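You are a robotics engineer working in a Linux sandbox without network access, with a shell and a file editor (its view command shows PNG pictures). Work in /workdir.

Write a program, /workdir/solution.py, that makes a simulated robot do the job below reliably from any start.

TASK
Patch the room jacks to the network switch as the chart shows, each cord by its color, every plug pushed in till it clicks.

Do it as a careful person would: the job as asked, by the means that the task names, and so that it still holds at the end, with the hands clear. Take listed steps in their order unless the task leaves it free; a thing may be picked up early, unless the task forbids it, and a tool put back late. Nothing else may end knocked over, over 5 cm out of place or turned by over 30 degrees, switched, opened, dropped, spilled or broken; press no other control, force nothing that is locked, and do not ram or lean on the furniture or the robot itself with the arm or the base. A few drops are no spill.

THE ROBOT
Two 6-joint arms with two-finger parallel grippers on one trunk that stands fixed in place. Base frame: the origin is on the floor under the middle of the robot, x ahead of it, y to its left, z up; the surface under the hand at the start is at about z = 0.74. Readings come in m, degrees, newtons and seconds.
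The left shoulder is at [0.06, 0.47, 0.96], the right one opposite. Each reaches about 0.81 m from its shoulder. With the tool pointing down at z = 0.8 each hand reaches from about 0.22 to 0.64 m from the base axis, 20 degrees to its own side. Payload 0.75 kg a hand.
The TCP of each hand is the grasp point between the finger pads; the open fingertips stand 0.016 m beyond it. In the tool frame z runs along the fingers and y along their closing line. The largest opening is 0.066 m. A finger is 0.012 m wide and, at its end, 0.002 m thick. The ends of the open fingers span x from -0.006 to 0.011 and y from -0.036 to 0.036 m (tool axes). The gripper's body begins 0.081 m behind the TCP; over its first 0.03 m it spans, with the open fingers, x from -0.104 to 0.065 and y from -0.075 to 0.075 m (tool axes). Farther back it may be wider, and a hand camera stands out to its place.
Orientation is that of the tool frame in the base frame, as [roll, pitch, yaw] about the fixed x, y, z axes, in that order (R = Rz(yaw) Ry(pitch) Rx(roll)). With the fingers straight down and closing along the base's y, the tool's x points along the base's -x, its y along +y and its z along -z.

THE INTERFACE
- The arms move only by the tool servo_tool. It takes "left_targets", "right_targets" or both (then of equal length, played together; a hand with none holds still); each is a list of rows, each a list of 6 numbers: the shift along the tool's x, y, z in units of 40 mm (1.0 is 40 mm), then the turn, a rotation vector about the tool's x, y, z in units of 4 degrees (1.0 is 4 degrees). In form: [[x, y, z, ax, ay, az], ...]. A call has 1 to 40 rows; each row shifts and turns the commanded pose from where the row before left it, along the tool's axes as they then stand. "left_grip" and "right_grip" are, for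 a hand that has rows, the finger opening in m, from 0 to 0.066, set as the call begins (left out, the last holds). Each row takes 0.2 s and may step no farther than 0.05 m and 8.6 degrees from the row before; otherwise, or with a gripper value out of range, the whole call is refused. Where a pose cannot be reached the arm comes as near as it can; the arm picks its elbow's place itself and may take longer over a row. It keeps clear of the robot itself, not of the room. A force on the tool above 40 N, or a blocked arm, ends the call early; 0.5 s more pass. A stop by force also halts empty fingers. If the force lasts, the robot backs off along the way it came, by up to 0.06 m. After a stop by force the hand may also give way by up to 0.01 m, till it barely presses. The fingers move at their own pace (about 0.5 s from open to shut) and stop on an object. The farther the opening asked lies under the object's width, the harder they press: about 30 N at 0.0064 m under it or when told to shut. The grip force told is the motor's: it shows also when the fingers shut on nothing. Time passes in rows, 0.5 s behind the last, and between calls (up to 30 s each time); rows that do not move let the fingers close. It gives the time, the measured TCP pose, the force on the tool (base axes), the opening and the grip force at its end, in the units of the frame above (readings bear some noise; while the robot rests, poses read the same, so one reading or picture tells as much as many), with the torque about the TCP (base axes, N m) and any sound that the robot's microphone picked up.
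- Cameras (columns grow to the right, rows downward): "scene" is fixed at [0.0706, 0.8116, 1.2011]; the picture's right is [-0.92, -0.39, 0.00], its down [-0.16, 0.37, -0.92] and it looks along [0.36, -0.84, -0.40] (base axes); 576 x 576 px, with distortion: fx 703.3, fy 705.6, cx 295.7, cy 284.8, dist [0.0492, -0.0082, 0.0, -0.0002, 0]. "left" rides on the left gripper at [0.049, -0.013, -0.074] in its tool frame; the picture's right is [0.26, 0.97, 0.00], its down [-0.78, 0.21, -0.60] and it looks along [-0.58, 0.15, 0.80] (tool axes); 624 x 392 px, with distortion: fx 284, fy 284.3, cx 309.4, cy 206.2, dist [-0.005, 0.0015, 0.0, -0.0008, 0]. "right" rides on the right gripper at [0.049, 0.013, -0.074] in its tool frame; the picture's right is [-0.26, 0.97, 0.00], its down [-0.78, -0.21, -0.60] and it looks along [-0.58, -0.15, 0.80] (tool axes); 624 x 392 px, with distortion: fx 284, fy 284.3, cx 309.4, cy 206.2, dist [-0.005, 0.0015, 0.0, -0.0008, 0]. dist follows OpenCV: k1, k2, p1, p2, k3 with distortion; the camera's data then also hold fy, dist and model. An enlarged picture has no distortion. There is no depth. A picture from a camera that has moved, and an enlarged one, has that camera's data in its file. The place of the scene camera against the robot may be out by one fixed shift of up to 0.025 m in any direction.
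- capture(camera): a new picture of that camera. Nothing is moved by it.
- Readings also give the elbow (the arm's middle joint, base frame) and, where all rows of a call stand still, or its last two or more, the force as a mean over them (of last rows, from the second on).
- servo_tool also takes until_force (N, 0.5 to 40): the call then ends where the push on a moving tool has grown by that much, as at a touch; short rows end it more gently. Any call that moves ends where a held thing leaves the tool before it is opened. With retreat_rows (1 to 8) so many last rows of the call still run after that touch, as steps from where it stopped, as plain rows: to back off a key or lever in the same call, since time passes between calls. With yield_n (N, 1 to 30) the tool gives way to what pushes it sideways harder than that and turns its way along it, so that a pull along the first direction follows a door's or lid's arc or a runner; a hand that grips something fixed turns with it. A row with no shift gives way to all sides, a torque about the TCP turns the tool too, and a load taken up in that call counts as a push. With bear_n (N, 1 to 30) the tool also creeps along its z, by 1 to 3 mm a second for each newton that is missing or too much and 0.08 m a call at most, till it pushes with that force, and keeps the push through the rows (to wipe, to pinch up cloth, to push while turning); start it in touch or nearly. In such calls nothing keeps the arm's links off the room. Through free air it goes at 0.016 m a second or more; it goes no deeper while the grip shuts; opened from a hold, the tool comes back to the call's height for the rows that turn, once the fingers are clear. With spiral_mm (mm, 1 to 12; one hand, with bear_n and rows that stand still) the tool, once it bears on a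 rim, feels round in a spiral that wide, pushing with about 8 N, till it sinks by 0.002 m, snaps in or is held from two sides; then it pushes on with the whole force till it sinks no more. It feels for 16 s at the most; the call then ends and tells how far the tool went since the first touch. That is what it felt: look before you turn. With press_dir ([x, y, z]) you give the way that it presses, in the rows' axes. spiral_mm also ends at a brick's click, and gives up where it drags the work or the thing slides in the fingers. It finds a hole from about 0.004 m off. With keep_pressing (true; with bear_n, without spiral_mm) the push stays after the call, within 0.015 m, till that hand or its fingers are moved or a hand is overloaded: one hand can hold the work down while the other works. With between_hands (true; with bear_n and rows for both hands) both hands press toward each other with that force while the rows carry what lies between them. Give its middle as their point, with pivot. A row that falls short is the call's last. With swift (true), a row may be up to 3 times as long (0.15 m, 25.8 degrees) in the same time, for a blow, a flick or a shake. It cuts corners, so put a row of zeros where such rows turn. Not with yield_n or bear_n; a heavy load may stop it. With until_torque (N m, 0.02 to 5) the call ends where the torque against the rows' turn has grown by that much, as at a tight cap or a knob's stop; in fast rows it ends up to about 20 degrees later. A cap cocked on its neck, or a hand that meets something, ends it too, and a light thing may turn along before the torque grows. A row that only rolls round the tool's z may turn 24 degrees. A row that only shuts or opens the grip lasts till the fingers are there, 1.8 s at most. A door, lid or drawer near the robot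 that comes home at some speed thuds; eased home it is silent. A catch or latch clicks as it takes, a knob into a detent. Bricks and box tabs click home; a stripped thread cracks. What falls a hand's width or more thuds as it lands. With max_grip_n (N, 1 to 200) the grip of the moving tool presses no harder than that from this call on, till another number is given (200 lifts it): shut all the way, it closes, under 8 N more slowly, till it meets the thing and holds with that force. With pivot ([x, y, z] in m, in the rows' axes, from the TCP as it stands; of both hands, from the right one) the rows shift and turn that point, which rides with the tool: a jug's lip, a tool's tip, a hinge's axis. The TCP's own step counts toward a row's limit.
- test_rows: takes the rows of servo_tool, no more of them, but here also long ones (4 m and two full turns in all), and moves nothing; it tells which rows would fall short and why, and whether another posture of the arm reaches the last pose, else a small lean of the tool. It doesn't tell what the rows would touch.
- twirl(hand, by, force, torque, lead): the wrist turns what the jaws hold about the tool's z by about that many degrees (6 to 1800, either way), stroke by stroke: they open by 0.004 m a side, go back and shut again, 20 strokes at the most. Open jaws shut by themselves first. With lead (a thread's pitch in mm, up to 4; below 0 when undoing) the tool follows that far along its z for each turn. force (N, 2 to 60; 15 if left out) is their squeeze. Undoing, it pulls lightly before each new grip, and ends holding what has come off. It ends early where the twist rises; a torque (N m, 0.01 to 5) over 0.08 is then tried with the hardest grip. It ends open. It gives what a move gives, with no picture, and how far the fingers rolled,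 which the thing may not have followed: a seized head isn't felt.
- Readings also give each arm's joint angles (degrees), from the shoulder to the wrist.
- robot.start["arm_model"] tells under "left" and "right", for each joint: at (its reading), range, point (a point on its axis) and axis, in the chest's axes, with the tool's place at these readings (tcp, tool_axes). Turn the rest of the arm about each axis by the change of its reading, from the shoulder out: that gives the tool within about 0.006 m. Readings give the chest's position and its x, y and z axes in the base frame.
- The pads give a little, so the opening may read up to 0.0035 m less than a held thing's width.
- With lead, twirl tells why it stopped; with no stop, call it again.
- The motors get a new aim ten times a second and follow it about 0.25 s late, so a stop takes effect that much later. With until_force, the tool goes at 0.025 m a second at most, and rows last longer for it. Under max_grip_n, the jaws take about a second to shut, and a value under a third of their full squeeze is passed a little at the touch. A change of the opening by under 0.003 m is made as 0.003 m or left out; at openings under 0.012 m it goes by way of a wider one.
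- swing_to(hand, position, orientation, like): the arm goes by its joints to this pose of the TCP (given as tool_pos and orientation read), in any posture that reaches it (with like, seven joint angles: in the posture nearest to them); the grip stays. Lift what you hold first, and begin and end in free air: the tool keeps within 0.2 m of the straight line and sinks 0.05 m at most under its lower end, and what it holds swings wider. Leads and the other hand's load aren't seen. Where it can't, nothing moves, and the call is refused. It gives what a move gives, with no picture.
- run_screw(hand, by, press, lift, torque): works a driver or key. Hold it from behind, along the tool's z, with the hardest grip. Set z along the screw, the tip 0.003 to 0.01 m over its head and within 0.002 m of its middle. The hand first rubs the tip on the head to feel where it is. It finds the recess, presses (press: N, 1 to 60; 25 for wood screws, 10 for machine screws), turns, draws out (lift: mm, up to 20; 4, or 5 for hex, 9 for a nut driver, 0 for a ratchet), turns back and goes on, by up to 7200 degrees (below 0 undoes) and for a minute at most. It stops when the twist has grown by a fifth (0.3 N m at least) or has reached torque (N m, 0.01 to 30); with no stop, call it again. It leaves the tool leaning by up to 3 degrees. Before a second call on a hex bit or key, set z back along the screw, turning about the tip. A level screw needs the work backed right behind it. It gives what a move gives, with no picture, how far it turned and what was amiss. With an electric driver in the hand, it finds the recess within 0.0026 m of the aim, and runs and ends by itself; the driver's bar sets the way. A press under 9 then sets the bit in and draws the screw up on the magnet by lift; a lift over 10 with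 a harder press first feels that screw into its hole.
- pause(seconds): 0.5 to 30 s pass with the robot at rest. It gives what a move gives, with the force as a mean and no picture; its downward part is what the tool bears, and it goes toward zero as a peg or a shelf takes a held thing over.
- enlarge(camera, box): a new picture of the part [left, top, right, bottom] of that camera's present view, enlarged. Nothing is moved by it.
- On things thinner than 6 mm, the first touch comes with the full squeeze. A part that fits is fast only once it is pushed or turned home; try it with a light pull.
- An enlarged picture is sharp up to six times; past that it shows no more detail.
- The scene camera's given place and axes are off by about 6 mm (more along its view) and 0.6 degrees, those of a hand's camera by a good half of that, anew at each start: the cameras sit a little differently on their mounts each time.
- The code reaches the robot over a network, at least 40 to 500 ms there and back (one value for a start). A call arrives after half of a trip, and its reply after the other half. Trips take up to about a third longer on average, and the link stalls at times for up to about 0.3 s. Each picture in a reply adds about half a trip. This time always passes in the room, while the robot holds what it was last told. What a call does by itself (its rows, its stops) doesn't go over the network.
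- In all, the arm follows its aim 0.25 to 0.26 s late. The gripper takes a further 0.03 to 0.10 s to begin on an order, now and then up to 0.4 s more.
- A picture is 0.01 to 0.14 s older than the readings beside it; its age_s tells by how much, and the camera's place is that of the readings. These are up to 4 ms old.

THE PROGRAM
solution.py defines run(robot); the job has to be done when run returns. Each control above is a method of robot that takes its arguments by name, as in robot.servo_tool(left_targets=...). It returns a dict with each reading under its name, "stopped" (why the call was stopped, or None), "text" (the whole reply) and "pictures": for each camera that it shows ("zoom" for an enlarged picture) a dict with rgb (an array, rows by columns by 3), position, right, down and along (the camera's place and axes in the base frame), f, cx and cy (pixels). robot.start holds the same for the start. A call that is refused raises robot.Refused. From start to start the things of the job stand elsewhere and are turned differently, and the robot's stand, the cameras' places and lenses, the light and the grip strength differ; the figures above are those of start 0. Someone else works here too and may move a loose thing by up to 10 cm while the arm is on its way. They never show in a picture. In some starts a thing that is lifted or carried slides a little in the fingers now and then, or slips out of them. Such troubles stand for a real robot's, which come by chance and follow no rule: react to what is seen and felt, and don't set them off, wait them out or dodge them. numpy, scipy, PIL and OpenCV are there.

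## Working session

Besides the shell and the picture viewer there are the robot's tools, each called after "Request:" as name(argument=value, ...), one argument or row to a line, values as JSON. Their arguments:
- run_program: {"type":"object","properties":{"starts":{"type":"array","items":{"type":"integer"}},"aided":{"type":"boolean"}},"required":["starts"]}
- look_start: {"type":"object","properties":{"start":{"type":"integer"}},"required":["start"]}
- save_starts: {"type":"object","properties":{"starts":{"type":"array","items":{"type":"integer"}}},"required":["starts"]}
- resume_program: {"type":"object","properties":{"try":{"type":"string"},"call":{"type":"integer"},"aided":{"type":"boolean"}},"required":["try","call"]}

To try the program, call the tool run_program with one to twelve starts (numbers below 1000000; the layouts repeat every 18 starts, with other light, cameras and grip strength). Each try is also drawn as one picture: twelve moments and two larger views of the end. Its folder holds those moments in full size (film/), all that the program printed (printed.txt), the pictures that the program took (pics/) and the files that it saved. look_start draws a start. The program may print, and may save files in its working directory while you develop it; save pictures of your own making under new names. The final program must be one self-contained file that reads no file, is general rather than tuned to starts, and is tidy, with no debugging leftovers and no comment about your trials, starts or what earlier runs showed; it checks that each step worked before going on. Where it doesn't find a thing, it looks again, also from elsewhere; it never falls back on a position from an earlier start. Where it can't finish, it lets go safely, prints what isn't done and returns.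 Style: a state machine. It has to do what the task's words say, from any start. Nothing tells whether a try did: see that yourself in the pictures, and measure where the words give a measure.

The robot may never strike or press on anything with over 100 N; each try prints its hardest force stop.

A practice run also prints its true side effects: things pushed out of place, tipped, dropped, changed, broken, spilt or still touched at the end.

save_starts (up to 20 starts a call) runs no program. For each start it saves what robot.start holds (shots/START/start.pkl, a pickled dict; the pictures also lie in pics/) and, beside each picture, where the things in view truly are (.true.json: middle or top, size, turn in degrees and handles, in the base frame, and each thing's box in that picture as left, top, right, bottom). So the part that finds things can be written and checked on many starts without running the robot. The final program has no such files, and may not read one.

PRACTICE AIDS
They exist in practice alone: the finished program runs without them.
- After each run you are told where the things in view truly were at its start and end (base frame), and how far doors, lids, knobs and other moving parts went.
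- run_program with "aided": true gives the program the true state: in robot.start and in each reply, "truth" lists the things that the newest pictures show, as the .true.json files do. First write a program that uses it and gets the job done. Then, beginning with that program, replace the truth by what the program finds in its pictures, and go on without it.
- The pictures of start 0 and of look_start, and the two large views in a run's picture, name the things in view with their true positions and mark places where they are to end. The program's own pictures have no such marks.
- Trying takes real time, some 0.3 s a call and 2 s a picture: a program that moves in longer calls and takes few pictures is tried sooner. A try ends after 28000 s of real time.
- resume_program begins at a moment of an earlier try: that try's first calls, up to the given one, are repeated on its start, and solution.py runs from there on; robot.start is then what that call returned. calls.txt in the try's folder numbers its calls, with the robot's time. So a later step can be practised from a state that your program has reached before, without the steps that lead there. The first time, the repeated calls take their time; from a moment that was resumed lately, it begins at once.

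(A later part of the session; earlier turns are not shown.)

```bash
cd /workdir && ls -la . src dev tmp | head -120 && cat build.sh && cat dev/header.py
```

```text
.:
total 92
drwxr-xr-x  9 agent agent  4096 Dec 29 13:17 .
drwxr-xr-x 22 root  root   4096 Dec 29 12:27 ..
-rwxr-xr-x  1 agent agent   253 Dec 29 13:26 build.sh
drwxr-xr-x  3 agent agent  4096 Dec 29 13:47 dev
drwxr-xr-x  2 agent agent  4096 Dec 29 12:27 pics
drwxr-xr-x 15 agent agent  4096 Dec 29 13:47 runs
drwxr-xr-x 20 agent agent  4096 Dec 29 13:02 shots
-rw-r--r--  1 agent agent 50080 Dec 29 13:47 solution.py
drwxr-xr-x  2 agent agent  4096 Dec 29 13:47 src
drwxr-xr-x  3 agent agent  4096 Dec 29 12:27 start0
drwxr-xr-x  2 agent agent  4096 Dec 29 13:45 tmp

dev:
total 132
drwxr-xr-x 3 agent agent  4096 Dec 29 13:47 .
drwxr-xr-x 9 agent agent  4096 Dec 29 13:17 ..
drwxr-xr-x 2 agent agent  4096 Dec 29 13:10 __pycache__
-rw-r--r-- 1 agent agent  2410 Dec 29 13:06 base.py
-rw-r--r-- 1 agent agent  1076 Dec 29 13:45 dbg.py
-rw-r--r-- 1 agent agent  2746 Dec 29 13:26 e1.py
-rw-r--r-- 1 agent agent   678 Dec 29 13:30 e2.py
-rw-r--r-- 1 agent agent  6954 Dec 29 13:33 e3.py
-rw-r--r-- 1 agent agent  6466 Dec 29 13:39 e4.py
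-rw-r--r-- 1 agent agent  7132 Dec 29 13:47 e5.py
-rw-r--r-- 1 agent agent  2463 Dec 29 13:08 geo.py
-rw-r--r-- 1 agent agent  1987 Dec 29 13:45 header.py
-rw-r--r-- 1 agent agent  1492 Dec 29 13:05 kin.py
-rw-r--r-- 1 agent agent  4749 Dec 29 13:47 lib3.py
-rw-r--r-- 1 agent agent 42948 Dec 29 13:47 main.py
-rw-r--r-- 1 agent agent  4718 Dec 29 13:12 plugfit0.py
-rw-r--r-- 1 agent agent  1983 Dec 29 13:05 reach.py
-rw-r--r-- 1 agent agent   916 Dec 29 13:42 replay.py

src:
total 52
drwxr-xr-x 2 agent agent  4096 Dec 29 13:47 .
drwxr-xr-x 9 agent agent  4096 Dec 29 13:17 ..
-rw-r--r-- 1 agent agent  3961 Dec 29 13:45 10_geometry.py
-rw-r--r-- 1 agent agent 25548 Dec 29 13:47 20_view.py
-rw-r--r-- 1 agent agent 11452 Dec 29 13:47 30_arm.py

tmp:
total 10460
drwxr-xr-x 2 agent agent    4096 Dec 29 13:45 .
drwxr-xr-x 9 agent agent    4096 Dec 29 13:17 ..
-rw-r--r-- 1 agent agent   48198 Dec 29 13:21 D.pkl
-rw-r--r-- 1 agent agent  380736 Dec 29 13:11 a.png
-rw-r--r-- 1 agent agent  299521 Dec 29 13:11 b.png
-rw-r--r-- 1 agent agent     957 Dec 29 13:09 ba.pkl
-rw-r--r-- 1 agent agent  381565 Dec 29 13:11 c.png
-rw-r--r-- 1 agent agent    1151 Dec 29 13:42 j.py
-rw-r--r-- 1 agent agent  883943 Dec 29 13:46 m.png
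-rw-r--r-- 1 agent agent     835 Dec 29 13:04 m.py
-rw-r--r-- 1 agent agent 2982466 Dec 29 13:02 scenes0.png
-rw-r--r-- 1 agent agent 2901791 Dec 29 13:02 scenes1.png
-rw-r--r-- 1 agent agent 2736091 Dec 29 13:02 scenes2.png
-rw-r--r-- 1 agent agent     599 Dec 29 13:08 t1.py
-rw-r--r-- 1 agent agent    1780 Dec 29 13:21 t10.py
-rw-r--r-- 1 agent agent    1296 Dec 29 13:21 t11.py
-rw-r--r-- 1 agent agent     710 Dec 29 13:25 t12.py
-rw-r--r-- 1 agent agent     724 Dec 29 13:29 t13.py
-rw-r--r-- 1 agent agent    3834 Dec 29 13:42 t14.py
-rw-r--r-- 1 agent agent     907 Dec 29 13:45 t15.py
-rw-r--r-- 1 agent agent    2916 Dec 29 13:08 t2.py
-rw-r--r-- 1 agent agent    1462 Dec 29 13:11 t3.py
-rw-r--r-- 1 agent agent    1652 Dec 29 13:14 t4.py
-rw-r--r-- 1 agent agent     793 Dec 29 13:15 t5.py
-rw-r--r-- 1 agent agent    2027 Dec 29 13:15 t6.py
-rw-r--r-- 1 agent agent     597 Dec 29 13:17 t7.py
-rw-r--r-- 1 agent agent    2076 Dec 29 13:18 t8.py
-rw-r--r-- 1 agent agent    1698 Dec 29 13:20 t9.py
#!/bin/sh
# build.sh [footer]: with a footer a logging build, without one the final program
cd /workdir; cat dev/header.py src/*.py > dev/main.py
if [ -n "$1" ]; then cat dev/main.py $1 > solution.py; else cat src/*.py | grep -v '#D$' > solution.py; fi
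import pickle as _pickle, time as _time, traceback as _tb
import numpy as _np
_np.set_printoptions(precision=2, suppress=True, linewidth=200)
_LOG = []
_STATE = {"n": 0, "file": None, "shots": 0, "t": 0}
def extra(r):
    return [l for l in r["text"].split("\n") if not l.startswith(("t:", "left_", "right_", "chest", "left joints", "right joints"))]
def note(*a):
    if _STATE["file"]: print(f"[{_STATE['n']}]", *a, file=_STATE["file"], flush=True)
def rpy(T):
    return _np.r_[T[:3, 3] * 1000, Rotation.from_matrix(T[:3, :3]).as_euler("xyz", degrees=True)].round(1)
def snap(name, v, items=()):
    if not _STATE["file"]: return
    im = (255 * (v.rgb[..., ::-1] / 255.) ** 0.7).astype(_np.uint8).copy()
    for P, col in items:
        for p in v.project(P): cv2.circle(im, tuple(p.round().astype(int)), 1 if v.focal > 500 else 0, col, -1)
    cv2.imwrite(f"s{_STATE['n']:04d}_{name}.jpg", im[::-1, ::-1], [1, 88])
def plugpts(v, T):
    return apply(T, _np.vstack([e.points[::2] for e in plug_by_contrast(False)(v, T)[:4]]))
def keep(name, obj):
    if _STATE["file"]: _LOG.append((_STATE["n"], "keep", name, _pickle.loads(_pickle.dumps(obj))))
class Recorder:
    def __init__(s, robot):
        s._r = robot; s.start = robot.start; s.Refused = robot.Refused; s.truth = robot.start.get("truth")
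        _STATE["file"] = open("log.txt", "w"); s._store("start", {}, robot.start)
    def _store(s, name, k, r):
        q = dict(r); q["pictures"] = {c: {a: b for a, b in p.items() if a != "rgb"} for c, p in (r.get("pictures") or {}).items()}
        _LOG.append((_STATE["n"], name, k, q))
    def __getattr__(s, name):
        def call(**k):
            r = getattr(s._r, name)(**k); _STATE["n"] += 1; s._store(name, k, r)
            if r.get("truth") is not None: s.truth = r["truth"]
            if name not in ("capture", "enlarge") and extra(r): note("  !!", extra(r))
            return r
        return call
    def close(s):
        _pickle.dump(_LOG, open("log.pkl", "wb"))
```

```bash
cd /workdir && cat src/10_geometry.py src/20_view.py
```

```text
import itertools

import cv2
import numpy as np
from scipy.ndimage import gaussian_filter1d
from scipy.spatial.transform import Rotation

MM = 0.001
DEG = np.pi / 180
TABLE_Z = 0.74
COLOURS = ("blue", "red", "green", "yellow")

# Panel frame: origin on the front faces, midway along the row of jacks; x into the jacks, z up.
ROOM_JACKS = 175 * MM - 30 * MM * np.arange(6)
SWITCH_JACKS = -55 * MM - 30 * MM * np.arange(5)
JACK_Y = np.concatenate([ROOM_JACKS, SWITCH_JACKS])
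JACK_HALF = np.array([6.5, 4.53]) * MM
JACK_Z = TABLE_Z + 50 * MM
BOX_BOTTOM, BOX_TOP, BOX_DEPTH, BOX_MARGIN = -30.3 * MM, 39.5 * MM, 75 * MM, 23 * MM

# Plug frame: origin where the nose meets the boot; x toward the tip, z toward the contacts.
NOSE = np.array([[0, -6.02, -4.23], [13.17, 6.02, 4.23]]) * MM
BOOT = np.array([[-23.8, -7.0, -6.38], [0, 7.0, 6.38]]) * MM
CONE = np.array([[-36.4, -4.2, -4.2], [-23.8, 4.2, 4.2]]) * MM
CONE_RADII, CORD_RADIUS = np.array([2.87, 4.76]) * MM, 2.3 * MM
NOSE_ROUNDING, BOOT_ROUNDING = 0.54 * MM, 1.96 * MM
CONTACT_X, CONTACT_Y = np.array([8.92, 12.76]) * MM, np.linspace(-3.54, 3.54, 8) * MM

# A finger in tool axes, y counted outward from its pad.
TIP_FRONT = np.array([0, -0.1, 16]) * MM
TIP_BACK = np.array([9.6, -0.1, 16]) * MM
FINGER_RIDGE = np.array([-16, 4.4, -30]) * MM
FINGER_PARTS = (
    np.array([[0, -0.1, 16], [9.8, -0.1, 16], [10.2, 2.5, 16], [0, 2.5, 16], [-16, 4.4, -30],
              [20, 2.2, -30], [21, 24, -28], [-16, 24, -28]]) * MM,
    np.array([[-16, 4.4, -30], [20, 2.2, -30], [21, 33, -24], [-16, 33, -24], [-20, 6, -62],
              [20, 4, -62], [20, 52, -62], [-20, 52, -62], [20, 46, -34], [-20, 46, -34]]) * MM,
)


# ---------------------------------------------------------------- frames

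def frame(position=(0, 0, 0), roll=0.0, pitch=0.0, yaw=0.0):
    """A 4 x 4 pose from a position and fixed-axis angles in degrees."""
    pose = np.eye(4)
    pose[:3, :3] = Rotation.from_euler("xyz", [roll, pitch, yaw], degrees=True).as_matrix()
    pose[:3, 3] = position
    return pose


def from_vector(vector):
    pose = np.eye(4)
    pose[:3, :3] = Rotation.from_rotvec(vector[3:]).as_matrix()
    pose[:3, 3] = vector[:3]
    return pose


def to_vector(pose):
    return np.concatenate([pose[:3, 3], Rotation.from_matrix(pose[:3, :3]).as_rotvec()])


def inverse(pose):
    result = np.eye(4)
    result[:3, :3] = pose[:3, :3].T
    result[:3, 3] = -pose[:3, :3].T @ pose[:3, 3]
    return result


def apply(pose, points):
    return np.asarray(points) @ pose[:3, :3].T + pose[:3, 3]


def shifted(pose, shift):
    result = pose.copy()
    result[:3, 3] += shift
    return result


def unit(vectors):
    return vectors / (np.linalg.norm(vectors, axis=-1, keepdims=True) + 1e-12)


def heading(pose):
    return np.arctan2(pose[1, 0], pose[0, 0]) / DEG


def wrap(degrees):
    return (degrees + 180) % 360 - 180


def ramp(values, low, high):
    return np.clip((values - low) / (high - low), 0, 1)


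def grid(*axes):
    return np.stack(np.meshgrid(*axes, indexing="ij"), -1).reshape(-1, len(axes))


def corners(box):
    return grid(*np.asarray(box).T)


def spread(shift_mm, turn_degrees):
    """Standard deviations of a pose: three shifts, then three turns."""
    return np.concatenate([np.ones(3) * shift_mm * MM, np.ones(3) * turn_degrees * DEG])


def behind_box(eye, points, box):
    """Which points the box hides from the eye."""
    sight = points - eye + 1e-12
    near, far = (box[0] - eye) / sight, (box[1] - eye) / sight
    enter, leave = np.minimum(near, far).max(-1), np.maximum(near, far).min(-1)
    return (enter < leave) & (enter < 0.997) & (leave > 0)


def camera_pose(picture):
    u, _, v = np.linalg.svd(np.column_stack([picture["right"], picture["down"], picture["along"]]))
    pose = np.eye(4)
    pose[:3, :3], pose[:3, 3] = u @ v, picture["position"]
    return pose


def finger_points(points, side, opening):
    return (points + [0, opening / 2, 0]) * [1, side, 1]


# ---------------------------------------------------------------- pictures

class View:
    """A hand camera's picture. It projects points that are given in that hand's tool frame."""

    def __init__(self, picture, mount, opening, cast=(0.0, 0.0)):
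        self.matrix = np.array([[picture["f"], 0, picture["cx"]],
                                [0, picture.get("fy", picture["f"]), picture["cy"]], [0, 0, 1]])
        self.rgb = np.ascontiguousarray(picture["rgb"])
        if np.any(picture.get("dist", 0)):
            self.rgb = cv2.undistort(self.rgb, self.matrix, np.array(picture["dist"], float))
        self.size = np.array(self.rgb.shape[1::-1])
        self.focal, self.mount, self.opening = picture["f"], mount, opening
        smooth = cv2.GaussianBlur(self.rgb.astype(np.float32), (0, 0), 0.7) + 3
        self.tone = np.sqrt(smooth)
        self.bright = self.tone.max(2)
        self.warm = np.log(smooth[..., 0] / smooth[..., 1]) - np.float32(cast[0])
        self.sallow = np.log(smooth[..., 1] / smooth[..., 2]) - np.float32(cast[1])
        self.maps = {}
        self.clear = self._clear_of_fingers()

    def _clear_of_fingers(self):
        mask = np.zeros(self.rgb.shape[:2], np.uint8)
        for side, part in itertools.product((1, -1), FINGER_PARTS):
            pixels = self.project(finger_points(part, side, self.opening))
            cv2.fillConvexPoly(mask, cv2.convexHull(pixels.round().astype(np.int32)), 1)
        margin = 2 * int(1 + 0.003 * self.focal) + 1
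        mask = cv2.dilate(mask, np.ones((margin, margin), np.uint8))
        mask[:2], mask[-2:], mask[:, :2], mask[:, -2:] = 1, 1, 1, 1
        return (1 - mask).astype(np.float32)

    def finger_cast(self):
        """The camera's colour cast, as the black fingers show it."""
        inner = (cv2.erode(1 - self.clear, np.ones((25, 25), np.uint8)) > 0) & (self.bright < 9)
        red, green, blue = self.rgb[inner].mean(0) + 3
        return np.log(red / green), np.log(green / blue)

    def project(self, points):
        local = apply(inverse(self.mount), points)
        pixels = local[..., :2] / np.maximum(local[..., 2:], 4 * MM)
        return np.clip(pixels * np.diag(self.matrix)[:2] + self.matrix[:2, 2], -30000, 30000)

    def rays(self, pixels):
        flat = (np.asarray(pixels, float) - self.matrix[:2, 2]) / np.diag(self.matrix)[:2]
        return np.concatenate([flat, np.ones_like(flat[..., :1])], -1) @ self.mount[:3, :3].T

    def eye(self, pose):
        """The camera's place in the frame of a thing whose pose in the tool frame is given."""
        return apply(inverse(pose), self.mount[:3, 3])

    def likeness(self, name):
        """How much each pixel has a cord's colour, a nose's grey or a finger's black (0 to 1)."""
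        if name not in self.maps:
            warm, sallow = self.warm, self.sallow
            hue = np.hypot(warm + 0.03, sallow + 0.02)
            self.maps[name] = {
                "red": lambda: ramp(warm, 0.3, 0.55) * ramp(sallow, 0.55, 0.4),
                "green": lambda: ramp(warm, -0.05, -0.25) * ramp(sallow, 0.05, 0.2),
                "blue": lambda: ramp(warm + sallow, -0.2, -0.5) * ramp(sallow, -0.05, -0.2),
                "yellow": lambda: ramp(sallow, 0.45, 0.7) * ramp(abs(warm - 0.15), 0.3, 0.2),
                "grey": lambda: ramp(hue, 0.26, 0.13) * ramp(self.bright, 6.0, 7.5),
                "black": lambda: ramp(hue, 0.3, 0.17) * ramp(self.bright, 9.0, 7.5),
            }[name]().astype(np.float32)
        return self.maps[name]


def sample(image, pixels):
    """The image's values at any array of pixel places; 0 outside of it."""
    flat = pixels.reshape(-1, 2).astype(np.float32)
    padded = np.zeros((-(-max(len(flat), 1) // 1024) * 1024, 2), np.float32)
    padded[:len(flat)] = flat
    values = cv2.remap(image, padded.reshape(-1, 1024, 2), None, cv2.INTER_LINEAR)
    return values.reshape(-1, *image.shape[2:])[:len(flat)].reshape(*pixels.shape[:-1], *image.shape[2:])


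class Edges:
    """Points on a model's edges and the way to recognise them in an image.

    kind: "step" (the image rises outward), "line" (a ridge) or "any" (a change of colour).
    """

    def __init__(self, points, tangents, outward, image, kind, least, masked=True):
        self.points, self.tangents, self.outward = points, tangents, outward
        self.image, self.kind, self.least, self.masked = image, kind, least, masked

    def normals(self, view, pose):
        pixels = view.project(apply(pose, self.points))
        along = view.project(apply(pose, self.points + 0.1 * MM * self.tangents)) - pixels
        away = view.project(apply(pose, self.points + 0.1 * MM * self.outward)) - pixels
        normals = unit(along[:, ::-1] * [1, -1])
        return pixels, normals * np.where((normals * away).sum(1) < 0, -1, 1)[:, None]

    def search(self, view, pose, reach):
        """Looks across each edge for its place in the image: points, pixels and normals found."""
        pixels, normals = self.normals(view, pose)
        radius = max(2.0, reach * view.focal / np.linalg.norm(self.points - view.eye(pose), axis=1).mean())
        steps = np.arange(-radius - 2, radius + 2.01, 0.5)
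        places = pixels[:, None] + steps[:, None] * normals[:, None]
        sideways = normals[:, None, ::-1] * [1, -1]
        profile = sum(sample(self.image, places + k * sideways) for k in (-1.5, 0, 1.5)) / 3
        if self.kind == "line":
            response = -8 * gaussian_filter1d(profile, 2.0, axis=1, order=2)
        else:
            response = 2 * gaussian_filter1d(profile, 1.4, axis=1, order=1)
        if self.kind == "any":
            response = np.linalg.norm(response, axis=2)
        usable = sample(view.clear if self.masked else np.ones_like(view.clear), places) > 0.99
        peak = np.zeros_like(usable)
        peak[:, 1:-1] = (response[:, 1:-1] >= response[:, :-2]) & (response[:, 1:-1] > response[:, 2:])
        rating = response * peak * usable * (abs(steps) <= radius) * (1 - 0.5 * (steps / (radius + 2)) ** 2)
        best = rating.argmax(1).clip(1, len(steps) - 2)
        before, at, after = (response[np.arange(len(best)), best + k] for k in (-1, 0, 1))
        offset = steps[best] + 0.25 * (before - after) / np.minimum(before - 2 * at + after, -1e-9)
        expected = usable[:, len(steps) // 2]
        found = expected & (rating.max(1) > self.least)
        return self.points[found], (pixels + offset[:, None] * normals)[found], normals[found], expected.sum()


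def straight_edges(segments, spacing):
    """Points, tangents and outward directions along (start, end, outward) segments."""
    points, tangents, outward = [], [], []
    for start, end, out in segments:
        start, end = np.asarray(start), np.asarray(end)
        count = max(3, int(np.linalg.norm(end - start) / spacing))
        points.append(start + (np.arange(count)[:, None] + 1) / (count + 1) * (end - start))
        tangents.append(np.tile(unit(end - start), (count, 1)))
        outward.append(np.tile(out, (count, 1)))
    return np.vstack(points), np.vstack(tangents), np.vstack(outward)


def fit_pose(views, outline, pose, deviations, reaches_mm, prior=None):
    """Fits a thing's pose in the tool frame to its edges.

    outline(view, pose) lists the Edges to look for. Returns the pose, the share of the expected
    edge points that were found where the pose puts them, and their number.
    """
    prior = pose if prior is None else prior
    good = expected = 0
    for reach in reaches_mm:
        matches = [(view, *edges.search(view, pose, reach * MM))
                   for view in views for edges in outline(view, pose) if len(edges.points)]
        expected = sum(match[4] for match in matches)
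        for _ in range(4):
            normal = np.diag(deviations ** -2.0)
            gradient = normal @ to_vector(inverse(prior) @ pose)
            good = 0
            for view, points, pixels, normals, _count in matches:
                to_camera = inverse(view.mount) @ pose
                local = apply(to_camera, points)
                depth = np.maximum(local[:, 2:], 4 * MM)
                error = ((view.project(apply(pose, points)) - pixels) * normals).sum(1)
                lever = np.hstack([normals, -(normals * local[:, :2]).sum(1, keepdims=True) / depth])
                lever = lever * view.focal / depth @ to_camera[:3, :3]
                jacobian = np.hstack([lever, np.cross(points, lever)])
                scale = np.maximum(0.5, 0.25 * reach * MM * view.focal / depth[:, 0])
                weight = 0.5 / (scale ** 2 + error ** 2) * (abs(error) < 6 * scale)
                normal += jacobian.T @ (jacobian * weight[:, None])
                gradient += jacobian.T @ (weight * error)
                good += (abs(error) < np.maximum(1.0, 0.15 * MM * view.focal / depth[:, 0])).sum()
            pose = pose @ from_vector(-np.linalg.solve(normal, gradient))
    return pose, good / max(expected, 1), good


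def best_shift(view, edges, pose, shifts):
    """Of the shifts (in the thing's frame), the one that lays its step edges best on the image's."""
    pixels, normals = edges.normals(view, pose)
    scale = view.focal / np.linalg.norm(edges.points - view.eye(pose), axis=1).mean()
    blur = max(0.8, 0.3 * MM * scale)
    smooth = cv2.GaussianBlur(edges.image, (0, 0), blur)
    slope = np.dstack(np.gradient(smooth)[::-1]) * (blur + 0.7)
    if edges.masked:
        slope = slope * view.clear[..., None]
    near = (abs(pixels - view.size / 2) < view.size / 2 + abs(shifts).max() * scale).all(1)
    places = view.project(apply(pose, edges.points[near] + shifts[:, None]))
    rating = np.clip((sample(slope.astype(np.float32), places) * normals[near]).sum(2) / edges.least, -1, 2).sum(1)
    return pose @ frame(shifts[rating.argmax()])


# ---------------------------------------------------------------- fingers

def finger_edges(view, image, least):
    segments = []
    for side in (1, -1):
        front, back, ridge = finger_points(np.array([TIP_FRONT, TIP_BACK, FINGER_RIDGE]), side, view.opening)
        segments += [(front, back, (0, -side, 0.3)), (front, (front + ridge) / 2, (0, -side, 0))]
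    return Edges(*straight_edges(segments, 0.8 * MM), image, "step", least, masked=False)


def fit_fingers(views):
    """Where the pictures show the fingers against where the mount puts them: a pose, and its quality."""
    shifts = grid(*[np.arange(-14, 14.1, 1.0) * MM] * 3)
    rating = np.zeros(len(shifts))
    for view in views:
        inside, outside = [], []
        for side in (1, -1):
            inside.append(finger_points(np.array([[1.5, 0.5, 15], [8.5, 0.7, 15], [5, 0.8, 14], [-1, 2, 9], [-3, 2.5, 3],
                                                  [10, 3, 9], [11, 6, 3]]) * MM, side, view.opening))
            outside.append(finger_points(np.array([[0, -1.5, 16], [5, -1.5, 16], [9.6, -1.5, 16], [-2.5, -1, 9],
                                                   [-4.5, -0.5, 3], [12, 0, 17.5], [14.5, 4, 15], [16, 8, 11]]) * MM,
                                         side, view.opening))
        for points, sign in ((np.vstack(inside), 1), (np.vstack(outside), -1)):
            rating += sign * sample(view.likeness("black"), view.project(points + shifts[:, None])).mean(1)
    pose = frame(shifts[(rating - np.linalg.norm(shifts, axis=1)).argmax()])
    pose, _, _ = fit_pose(views, lambda view, _: [finger_edges(view, -view.likeness("black"), 0.08)],
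                          pose, spread(5, 0.1), (2.0, 1.0))
    pose, share, _ = fit_pose(views, lambda view, _: [finger_edges(view, view.bright, 0.1)],
                              pose, spread(2, 0.35), (0.6, 0.3, 0.2))
    return pose, share


# ---------------------------------------------------------------- panel

def jack_corners(jack):
    half = JACK_HALF * [[1, -1], [-1, -1], [-1, 1], [1, 1]]
    return np.column_stack([np.zeros(4), JACK_Y[jack] + half[:, 0], half[:, 1]])


def box_of(jacks):
    return np.array([[0, jacks[-1] - BOX_MARGIN, BOX_BOTTOM], [BOX_DEPTH, jacks[0] + BOX_MARGIN, BOX_TOP]])


def jack_edges(view, jacks, spacing=1.0 * MM):
    segments = []
    for jack in jacks:
        quad = jack_corners(jack)
        segments += [(quad[k], quad[(k + 1) % 4], out)
                     for k, out in enumerate([(0, 0, -1), (0, -1, 0), (0, 0, 1), (0, 1, 0)])]
    return Edges(*straight_edges(segments, spacing), view.bright, "step", 0.35)


def panel_outline(view, empty_jacks):
    """The openings of the empty jacks, the lines between the jacks and the boxes' lower edges."""
    found = [jack_edges(view, empty_jacks)]
    for row, sign, lines in ((ROOM_JACKS, -1, ROOM_JACKS[1:] + 15 * MM), (SWITCH_JACKS, 1, SWITCH_JACKS[1:] + 15 * MM)):
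        upright = [((0, y, -10 * MM), (0, y, 31 * MM), (0, 1, 0)) for y in lines]
        found.append(Edges(*straight_edges(upright, 2 * MM), sign * view.tone[..., 1], "line", 0.15))
        lower = [((0, row[0] + 18 * MM, BOX_BOTTOM), (0, row[-1] - 18 * MM, BOX_BOTTOM), (0, 0, 1))]
        found.append(Edges(*straight_edges(lower, 4 * MM), view.tone[..., 2], "step", 0.25))
    return found


def dark_quads(view):
    """Four-cornered dark spots, as pixel corners."""
    quads = []
    for level in (5.0, 6.0, 7.0, 8.0, 9.5):
        contours, _ = cv2.findContours((view.bright < level).astype(np.uint8), cv2.RETR_LIST, cv2.CHAIN_APPROX_NONE)
        for contour in contours:
            area = cv2.contourArea(contour)
            if not 15 < area < 9000:
                continue
            hull = cv2.convexHull(contour)
            quad = cv2.approxPolyDP(hull, 0.06 * cv2.arcLength(hull, True), True)
            if len(quad) != 4 or area < 0.85 * cv2.contourArea(hull) or cv2.contourArea(quad) < 0.7 * area:
                continue
            quad = quad.reshape(4, 2).astype(float)
            if all(np.linalg.norm(quad.mean(0) - other.mean(0)) > 4 for other in quads):
                quads.append(quad)
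    return quads


def jack_rows(view, tool):
    """Evenly spaced rows of jack openings: (places in the base frame from left to right, on blue)."""
    eye, spots = apply(tool, view.mount[:3, 3]), []
    for quad in dark_quads(view):
        rays = view.rays(np.vstack([quad.mean(0), quad])) @ tool[:3, :3].T
        if rays[0, 2] > -0.15 or rays[0, 0] < 0.2:
            continue
        middle = eye + rays[0] * (JACK_Z - eye[2]) / rays[0, 2]
        face = eye + rays[1:] * ((middle[0] - eye[0]) / rays[1:, :1])
        width, height = 2 * abs(face - middle).mean(0)[1:]
        if 7 * MM < width < 19 * MM and 4.5 * MM < height < 13 * MM:
            around = view.project(apply(inverse(tool), middle + np.array([[0, 0, -13], [0, 11, 0], [0, -11, 0]]) * MM))
            spots.append((middle, sample(view.likeness("blue"), around).mean() > 0.5))
    rows = []
    for blue in (False, True):
        places = np.array([middle for middle, on_blue in spots if on_blue == blue])
        best = []
        for first, second in itertools.permutations(places, 2):
            step = second - first
            if not (22 * MM < np.linalg.norm(step) < 40 * MM and -step[1] > abs(step[0])):
                continue
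            row = [first, second]
            while True:
                distances = np.linalg.norm(places - (2 * row[-1] - row[-2]), axis=1)
                if distances.min() > 5 * MM:
                    break
                row.append(places[distances.argmin()])
            best = max(best, row, key=len)
        if len(best) >= 3:
            rows.append((np.array(best), blue))
    return rows


def panel_from_row(view, tool, places, blue):
    """The panel's pose in the tool frame from one box's whole row of jacks."""
    row = SWITCH_JACKS if blue else ROOM_JACKS
    eye = apply(tool, view.mount[:3, 3])
    step = (places[-1] - places[0]) / (len(row) - 1)
    middle = eye + (places.mean(0) - eye) * 30 * MM / np.linalg.norm(step)
    pose = inverse(tool) @ frame(middle, yaw=np.arctan2(step[0], -step[1]) / DEG) @ frame((0, -row.mean(), 0))
    model = np.column_stack([0 * row, row, 0 * row])
    pixels = view.project(apply(inverse(tool), places))
    weights = 1 / spread(30, (4, 4, 20))
    for _ in range(5):
        def misfit(change):
            return np.concatenate([(view.project(apply(pose @ from_vector(change), model)) - pixels).ravel(), change * weights])
        jacobian = np.column_stack([(misfit(1e-5 * axis) - misfit(np.zeros(6))) / 1e-5 for axis in np.eye(6)])
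        pose = pose @ from_vector(-np.linalg.lstsq(jacobian, misfit(np.zeros(6)), rcond=None)[0])
    return pose


# ---------------------------------------------------------------- plugs

def box_outline(eye, box, rounding, spacing):
    """The outline of a rounded box as the eye sees it: points, tangents and outward directions."""
    inner, segments = box + [[rounding], [-rounding]], []
    for along, first_side, second_side in itertools.product(range(3), (0, 1), (0, 1)):
        i, j = (along + 1) % 3, (along + 2) % 3
        start, end = inner[0].copy(), inner[1].copy()
        start[i] = end[i] = inner[first_side, i]
        start[j] = end[j] = inner[second_side, j]
        sight = eye - start
        sign_i, sign_j = 2 * first_side - 1, 2 * second_side - 1
        if (sign_i * sight[i] > 0) == (sign_j * sight[j] > 0):
            continue
        out = np.zeros(3)
        out[i], out[j] = sight[j], -sight[i]
        out = unit(out) * np.sign(out[i] * sign_i + out[j] * sign_j)
        segments.append((start + rounding * out, end + rounding * out, out))
    return straight_edges(segments, spacing)


def corner_outline(eye, box, rounding):
    """The arcs at a rounded box's corners, as box_outline gives its sides."""
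    inner = box + [[rounding], [-rounding]]
    sight = unit(eye - box.mean(0))
    first = unit(np.cross(sight, [0.3, 0.5, 0.8]))
    angles = np.arange(0, 360, 18)[:, None] * DEG
    outward = np.cos(angles) * first + np.sin(angles) * np.cross(sight, first)
    centres = np.where(outward > 0, inner[1], inner[0])
    sights = unit(eye - centres)
    outward = unit(outward - sights * (outward * sights).sum(1, keepdims=True))
    valid = (np.where(outward > 0, inner[1], inner[0]) == centres).all(1)
    return [part[valid] for part in (centres + rounding * outward, np.cross(sights, outward), outward)]


def cone_outline(eye, spacing):
    """The sides of the cone behind the boot, and the rim of its end where that faces the eye."""
    out = unit(np.cross([1, 0, 0], eye))
    sides = straight_edges([([CONE[0, 0], 0, 0] + sign * out * CONE_RADII[0], [CONE[1, 0], 0, 0] + sign * out * CONE_RADII[1],
                             sign * out) for sign in (1, -1)], spacing)
    angles = np.linspace(-80, 80, int(7 * MM / spacing) if eye[0] < CONE[0, 0] else 0)[:, None] * DEG
    radial = np.sin(angles) * out + np.cos(angles) * np.cross(out, [1, 0, 0])
    rim = [CONE[0, 0], 0, 0] + CONE_RADII[0] * radial, np.cross([1, 0, 0], radial), radial
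    return [np.vstack(parts) for parts in zip(sides, rim)]


def contact_outline():
    top, segments = NOSE[1, 2], []
    for y in CONTACT_Y:
        segments += [((CONTACT_X[0], y + side * 0.25 * MM, top), (CONTACT_X[1], y + side * 0.25 * MM, top), (0, side, 0))
                     for side in (1, -1)]
        segments.append(((CONTACT_X[0], y - 0.1 * MM, top), (CONTACT_X[0], y + 0.1 * MM, top), (-1, 0, 0)))
    return straight_edges(segments, 2 * MM)


def unhidden(eye, outline):
    """The part of an outline that the plug itself doesn't hide from the eye."""
    ray = outline[0][:, None] + unit(eye - outline[0])[:, None] * np.arange(0.7, 30, 1.0)[:, None] * MM
    hidden = np.zeros(ray.shape[:2], bool)
    for box, rounding in ((BOOT, BOOT_ROUNDING), (NOSE, NOSE_ROUNDING)):
        beyond = abs(ray - box.mean(0)) - (box[1] - box[0]) / 2 + rounding
        hidden |= np.linalg.norm(np.maximum(beyond, 0), axis=2) < rounding - 0.1 * MM
    radius = np.interp(ray[..., 0], CONE[:, 0], CONE_RADII, left=CORD_RADIUS, right=0)
    hidden |= np.linalg.norm(ray[..., 1:], axis=2) < radius - 0.2 * MM
    return [part[~hidden.any(1)] for part in outline]


def plug_outlines(eye, spacing):
    """The visible outlines of the boot and of the nose."""
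    nose = box_outline(eye, NOSE, NOSE_ROUNDING, spacing)
    return (unhidden(eye, box_outline(eye, BOOT, BOOT_ROUNDING, spacing)),
            unhidden(eye, [part[nose[0][:, 0] > 1 * MM] for part in nose]))


def plug_by_colour(colour):
    def outline(view, pose):
        boot, nose = plug_outlines(view.eye(pose), 1.0 * MM)
        return [Edges(*boot, -view.likeness(colour), "step", 0.05), Edges(*nose, -view.likeness("grey"), "step", 0.05)]
    return outline


def plug_by_contrast(masked, depth=0.0):
    """All edges of a plug whose nose may be this deep in a jack."""
    def outline(view, pose):
        eye = view.eye(pose)
        boot, nose = plug_outlines(eye, 0.8 * MM)
        parts = [boot, unhidden(eye, cone_outline(eye, 1.0 * MM)), unhidden(eye, corner_outline(eye, BOOT, BOOT_ROUNDING))]
        edges = [Edges(*part, view.tone, "any", 0.1, masked) for part in parts + [nose] * (depth < 1.5 * MM)]
        if view.focal * MM > 6 * np.linalg.norm(eye) and eye[2] > BOOT[1, 2] and depth < 1.5 * MM:
            edges.append(Edges(*unhidden(eye, contact_outline()), view.tone[..., 2], "step", 0.1, masked))
        return edges
    return outline


def rate_plug(view, colour, pose, shifts):
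    """How well a plug explains the picture (up to 1) at the pose, moved by each of the shifts (tool axes)."""
    eye = view.eye(pose)
    boot, nose = plug_outlines(eye, 3.5 * MM)
    in_boot = grid([-20, -14, -8, -3], [-4.5, 0, 4.5], [-3, 5]) * MM
    in_nose = grid([2, 5, 8, 11], [-4, 0, 4], [-2, 4]) * MM
    in_cone = grid([-34, -31, -28, -25], [-1, 1], [1]) * MM
    off_boot, off_nose = boot[0] + 2.2 * MM * boot[2], nose[0] + 2.2 * MM * nose[2]
    parts = ((in_boot[~behind_box(eye, in_boot, NOSE)], colour, 0.4),
             (in_nose[~behind_box(eye, in_nose, BOOT)], "grey", 0.45),
             (in_cone, colour, 0.15),
             (off_boot[~behind_box(eye, off_boot, CONE)], colour, -0.45),
             (off_nose, colour, -0.1), (off_nose, "grey", -0.15))
    rating = np.zeros(len(shifts))
    for points, name, weight in parts:
        if len(points):
            pixels = view.project(apply(pose, points) + shifts[:, None])
            clear = sample(view.clear, pixels)
            rating += weight * (sample(view.likeness(name), pixels) * clear).sum(1) / np.maximum(clear.sum(1), 0.7 * len(points))
    return rating


def match_plug(view, tool, colour, place, headings):
    """The best pose (tool frame) of a plug that lies with its boot near the place, and its rating."""
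    to_tool = inverse(tool)
    sight = apply(to_tool, place) - view.mount[:3, 3]
    across = unit(np.cross(sight, to_tool[:3, 2] + [0.01, 0.02, 0]))
    axes = np.array([across, unit(np.cross(sight, across)), unit(sight)])
    steep = max(0.3, -unit(sight) @ to_tool[:3, 2])
    shifts = grid(np.arange(-6, 6.1, 2), np.arange(-6, 6.1, 2), np.array([-10, 0, 10]) / steep) * MM @ axes
    best = (-1.0, None)
    for yaw in headings:
        pose = to_tool @ frame(place, yaw=yaw) @ frame((-BOOT[:, 0].mean(), 0, 0))
        rating = rate_plug(view, colour, pose, shifts)
        if rating.max() > best[0]:
            best = (rating.max(), shifted(pose, shifts[rating.argmax()]))
    return best[1], best[0]


def fit_plug(view, starts, deviations, masked=True, depth=0.0):
    """The best fit of a plug (tool frame) from several start poses, and the share of its outline that fits."""
    best = (starts[0], 0.0)
    for start in starts:
        pose, share, count = fit_pose([view], plug_by_contrast(masked, depth), start, deviations, (1.2, 0.7, 0.4, 0.25, 0.25), starts[0])
        best = max(best, (pose, share * min(1.0, count / 40)), key=lambda fit: fit[1])
        if best[1] > 0.8:
            break
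    return best


def fit_lying_plug(view, colour, pose):
    deviations = spread(5, (4, 3, 12))
    rough, _, _ = fit_pose([view], plug_by_colour(colour), pose, deviations, (3, 2, 1))
    return fit_plug(view, [rough, pose] + [rough @ frame((x * MM, 0, 0)) for x in (-2, 2)], deviations)


def fit_held_plug(view, pose, depth=0.0):
    """The plug may have slid between the pads, or swivelled about them."""
    pivot = frame(apply(inverse(pose), (TIP_FRONT + TIP_BACK) / 2) * [1, 0, 1])
    changes = sorted(itertools.product((0, -2, 2), (0, -2, 2), (0, -7, 7, -15, 15)), key=lambda c: abs(c[0]) + abs(c[1]) + abs(c[2]) / 4)
    starts = [pose @ pivot @ frame((x * MM, 0, z * MM), pitch=pitch) @ inverse(pivot) for x, z, pitch in changes]
    return fit_plug(view, starts, spread((3, 0.7, 3), (2, 8, 2)), masked=False, depth=depth)


def boot_places(view, tool, colour, middle, half_size):
    """Places on the table, within the given rectangle, where the colour lies thicker than a cord."""
    xs, ys = (np.arange(m - h, m + h, MM) for m, h in zip(middle, half_size))
    points = grid(xs, ys, [TABLE_Z + BOOT[1, 2]]).reshape(len(xs), len(ys), 3)
    seen = sample(view.likeness(colour) * view.clear, view.project(apply(inverse(tool), points)))
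    thick = cv2.GaussianBlur(seen, (0, 0), 4.5)
    peaks = np.argwhere((thick == cv2.dilate(thick, np.ones((13, 13), np.uint8))) & (thick > 0.5))
    places = []
    for index in sorted(map(tuple, peaks), key=lambda at: -thick[at]):
        if all(np.linalg.norm(points[index] - other) > 7 * MM for other in places):
            places.append(points[index])
    return places
```

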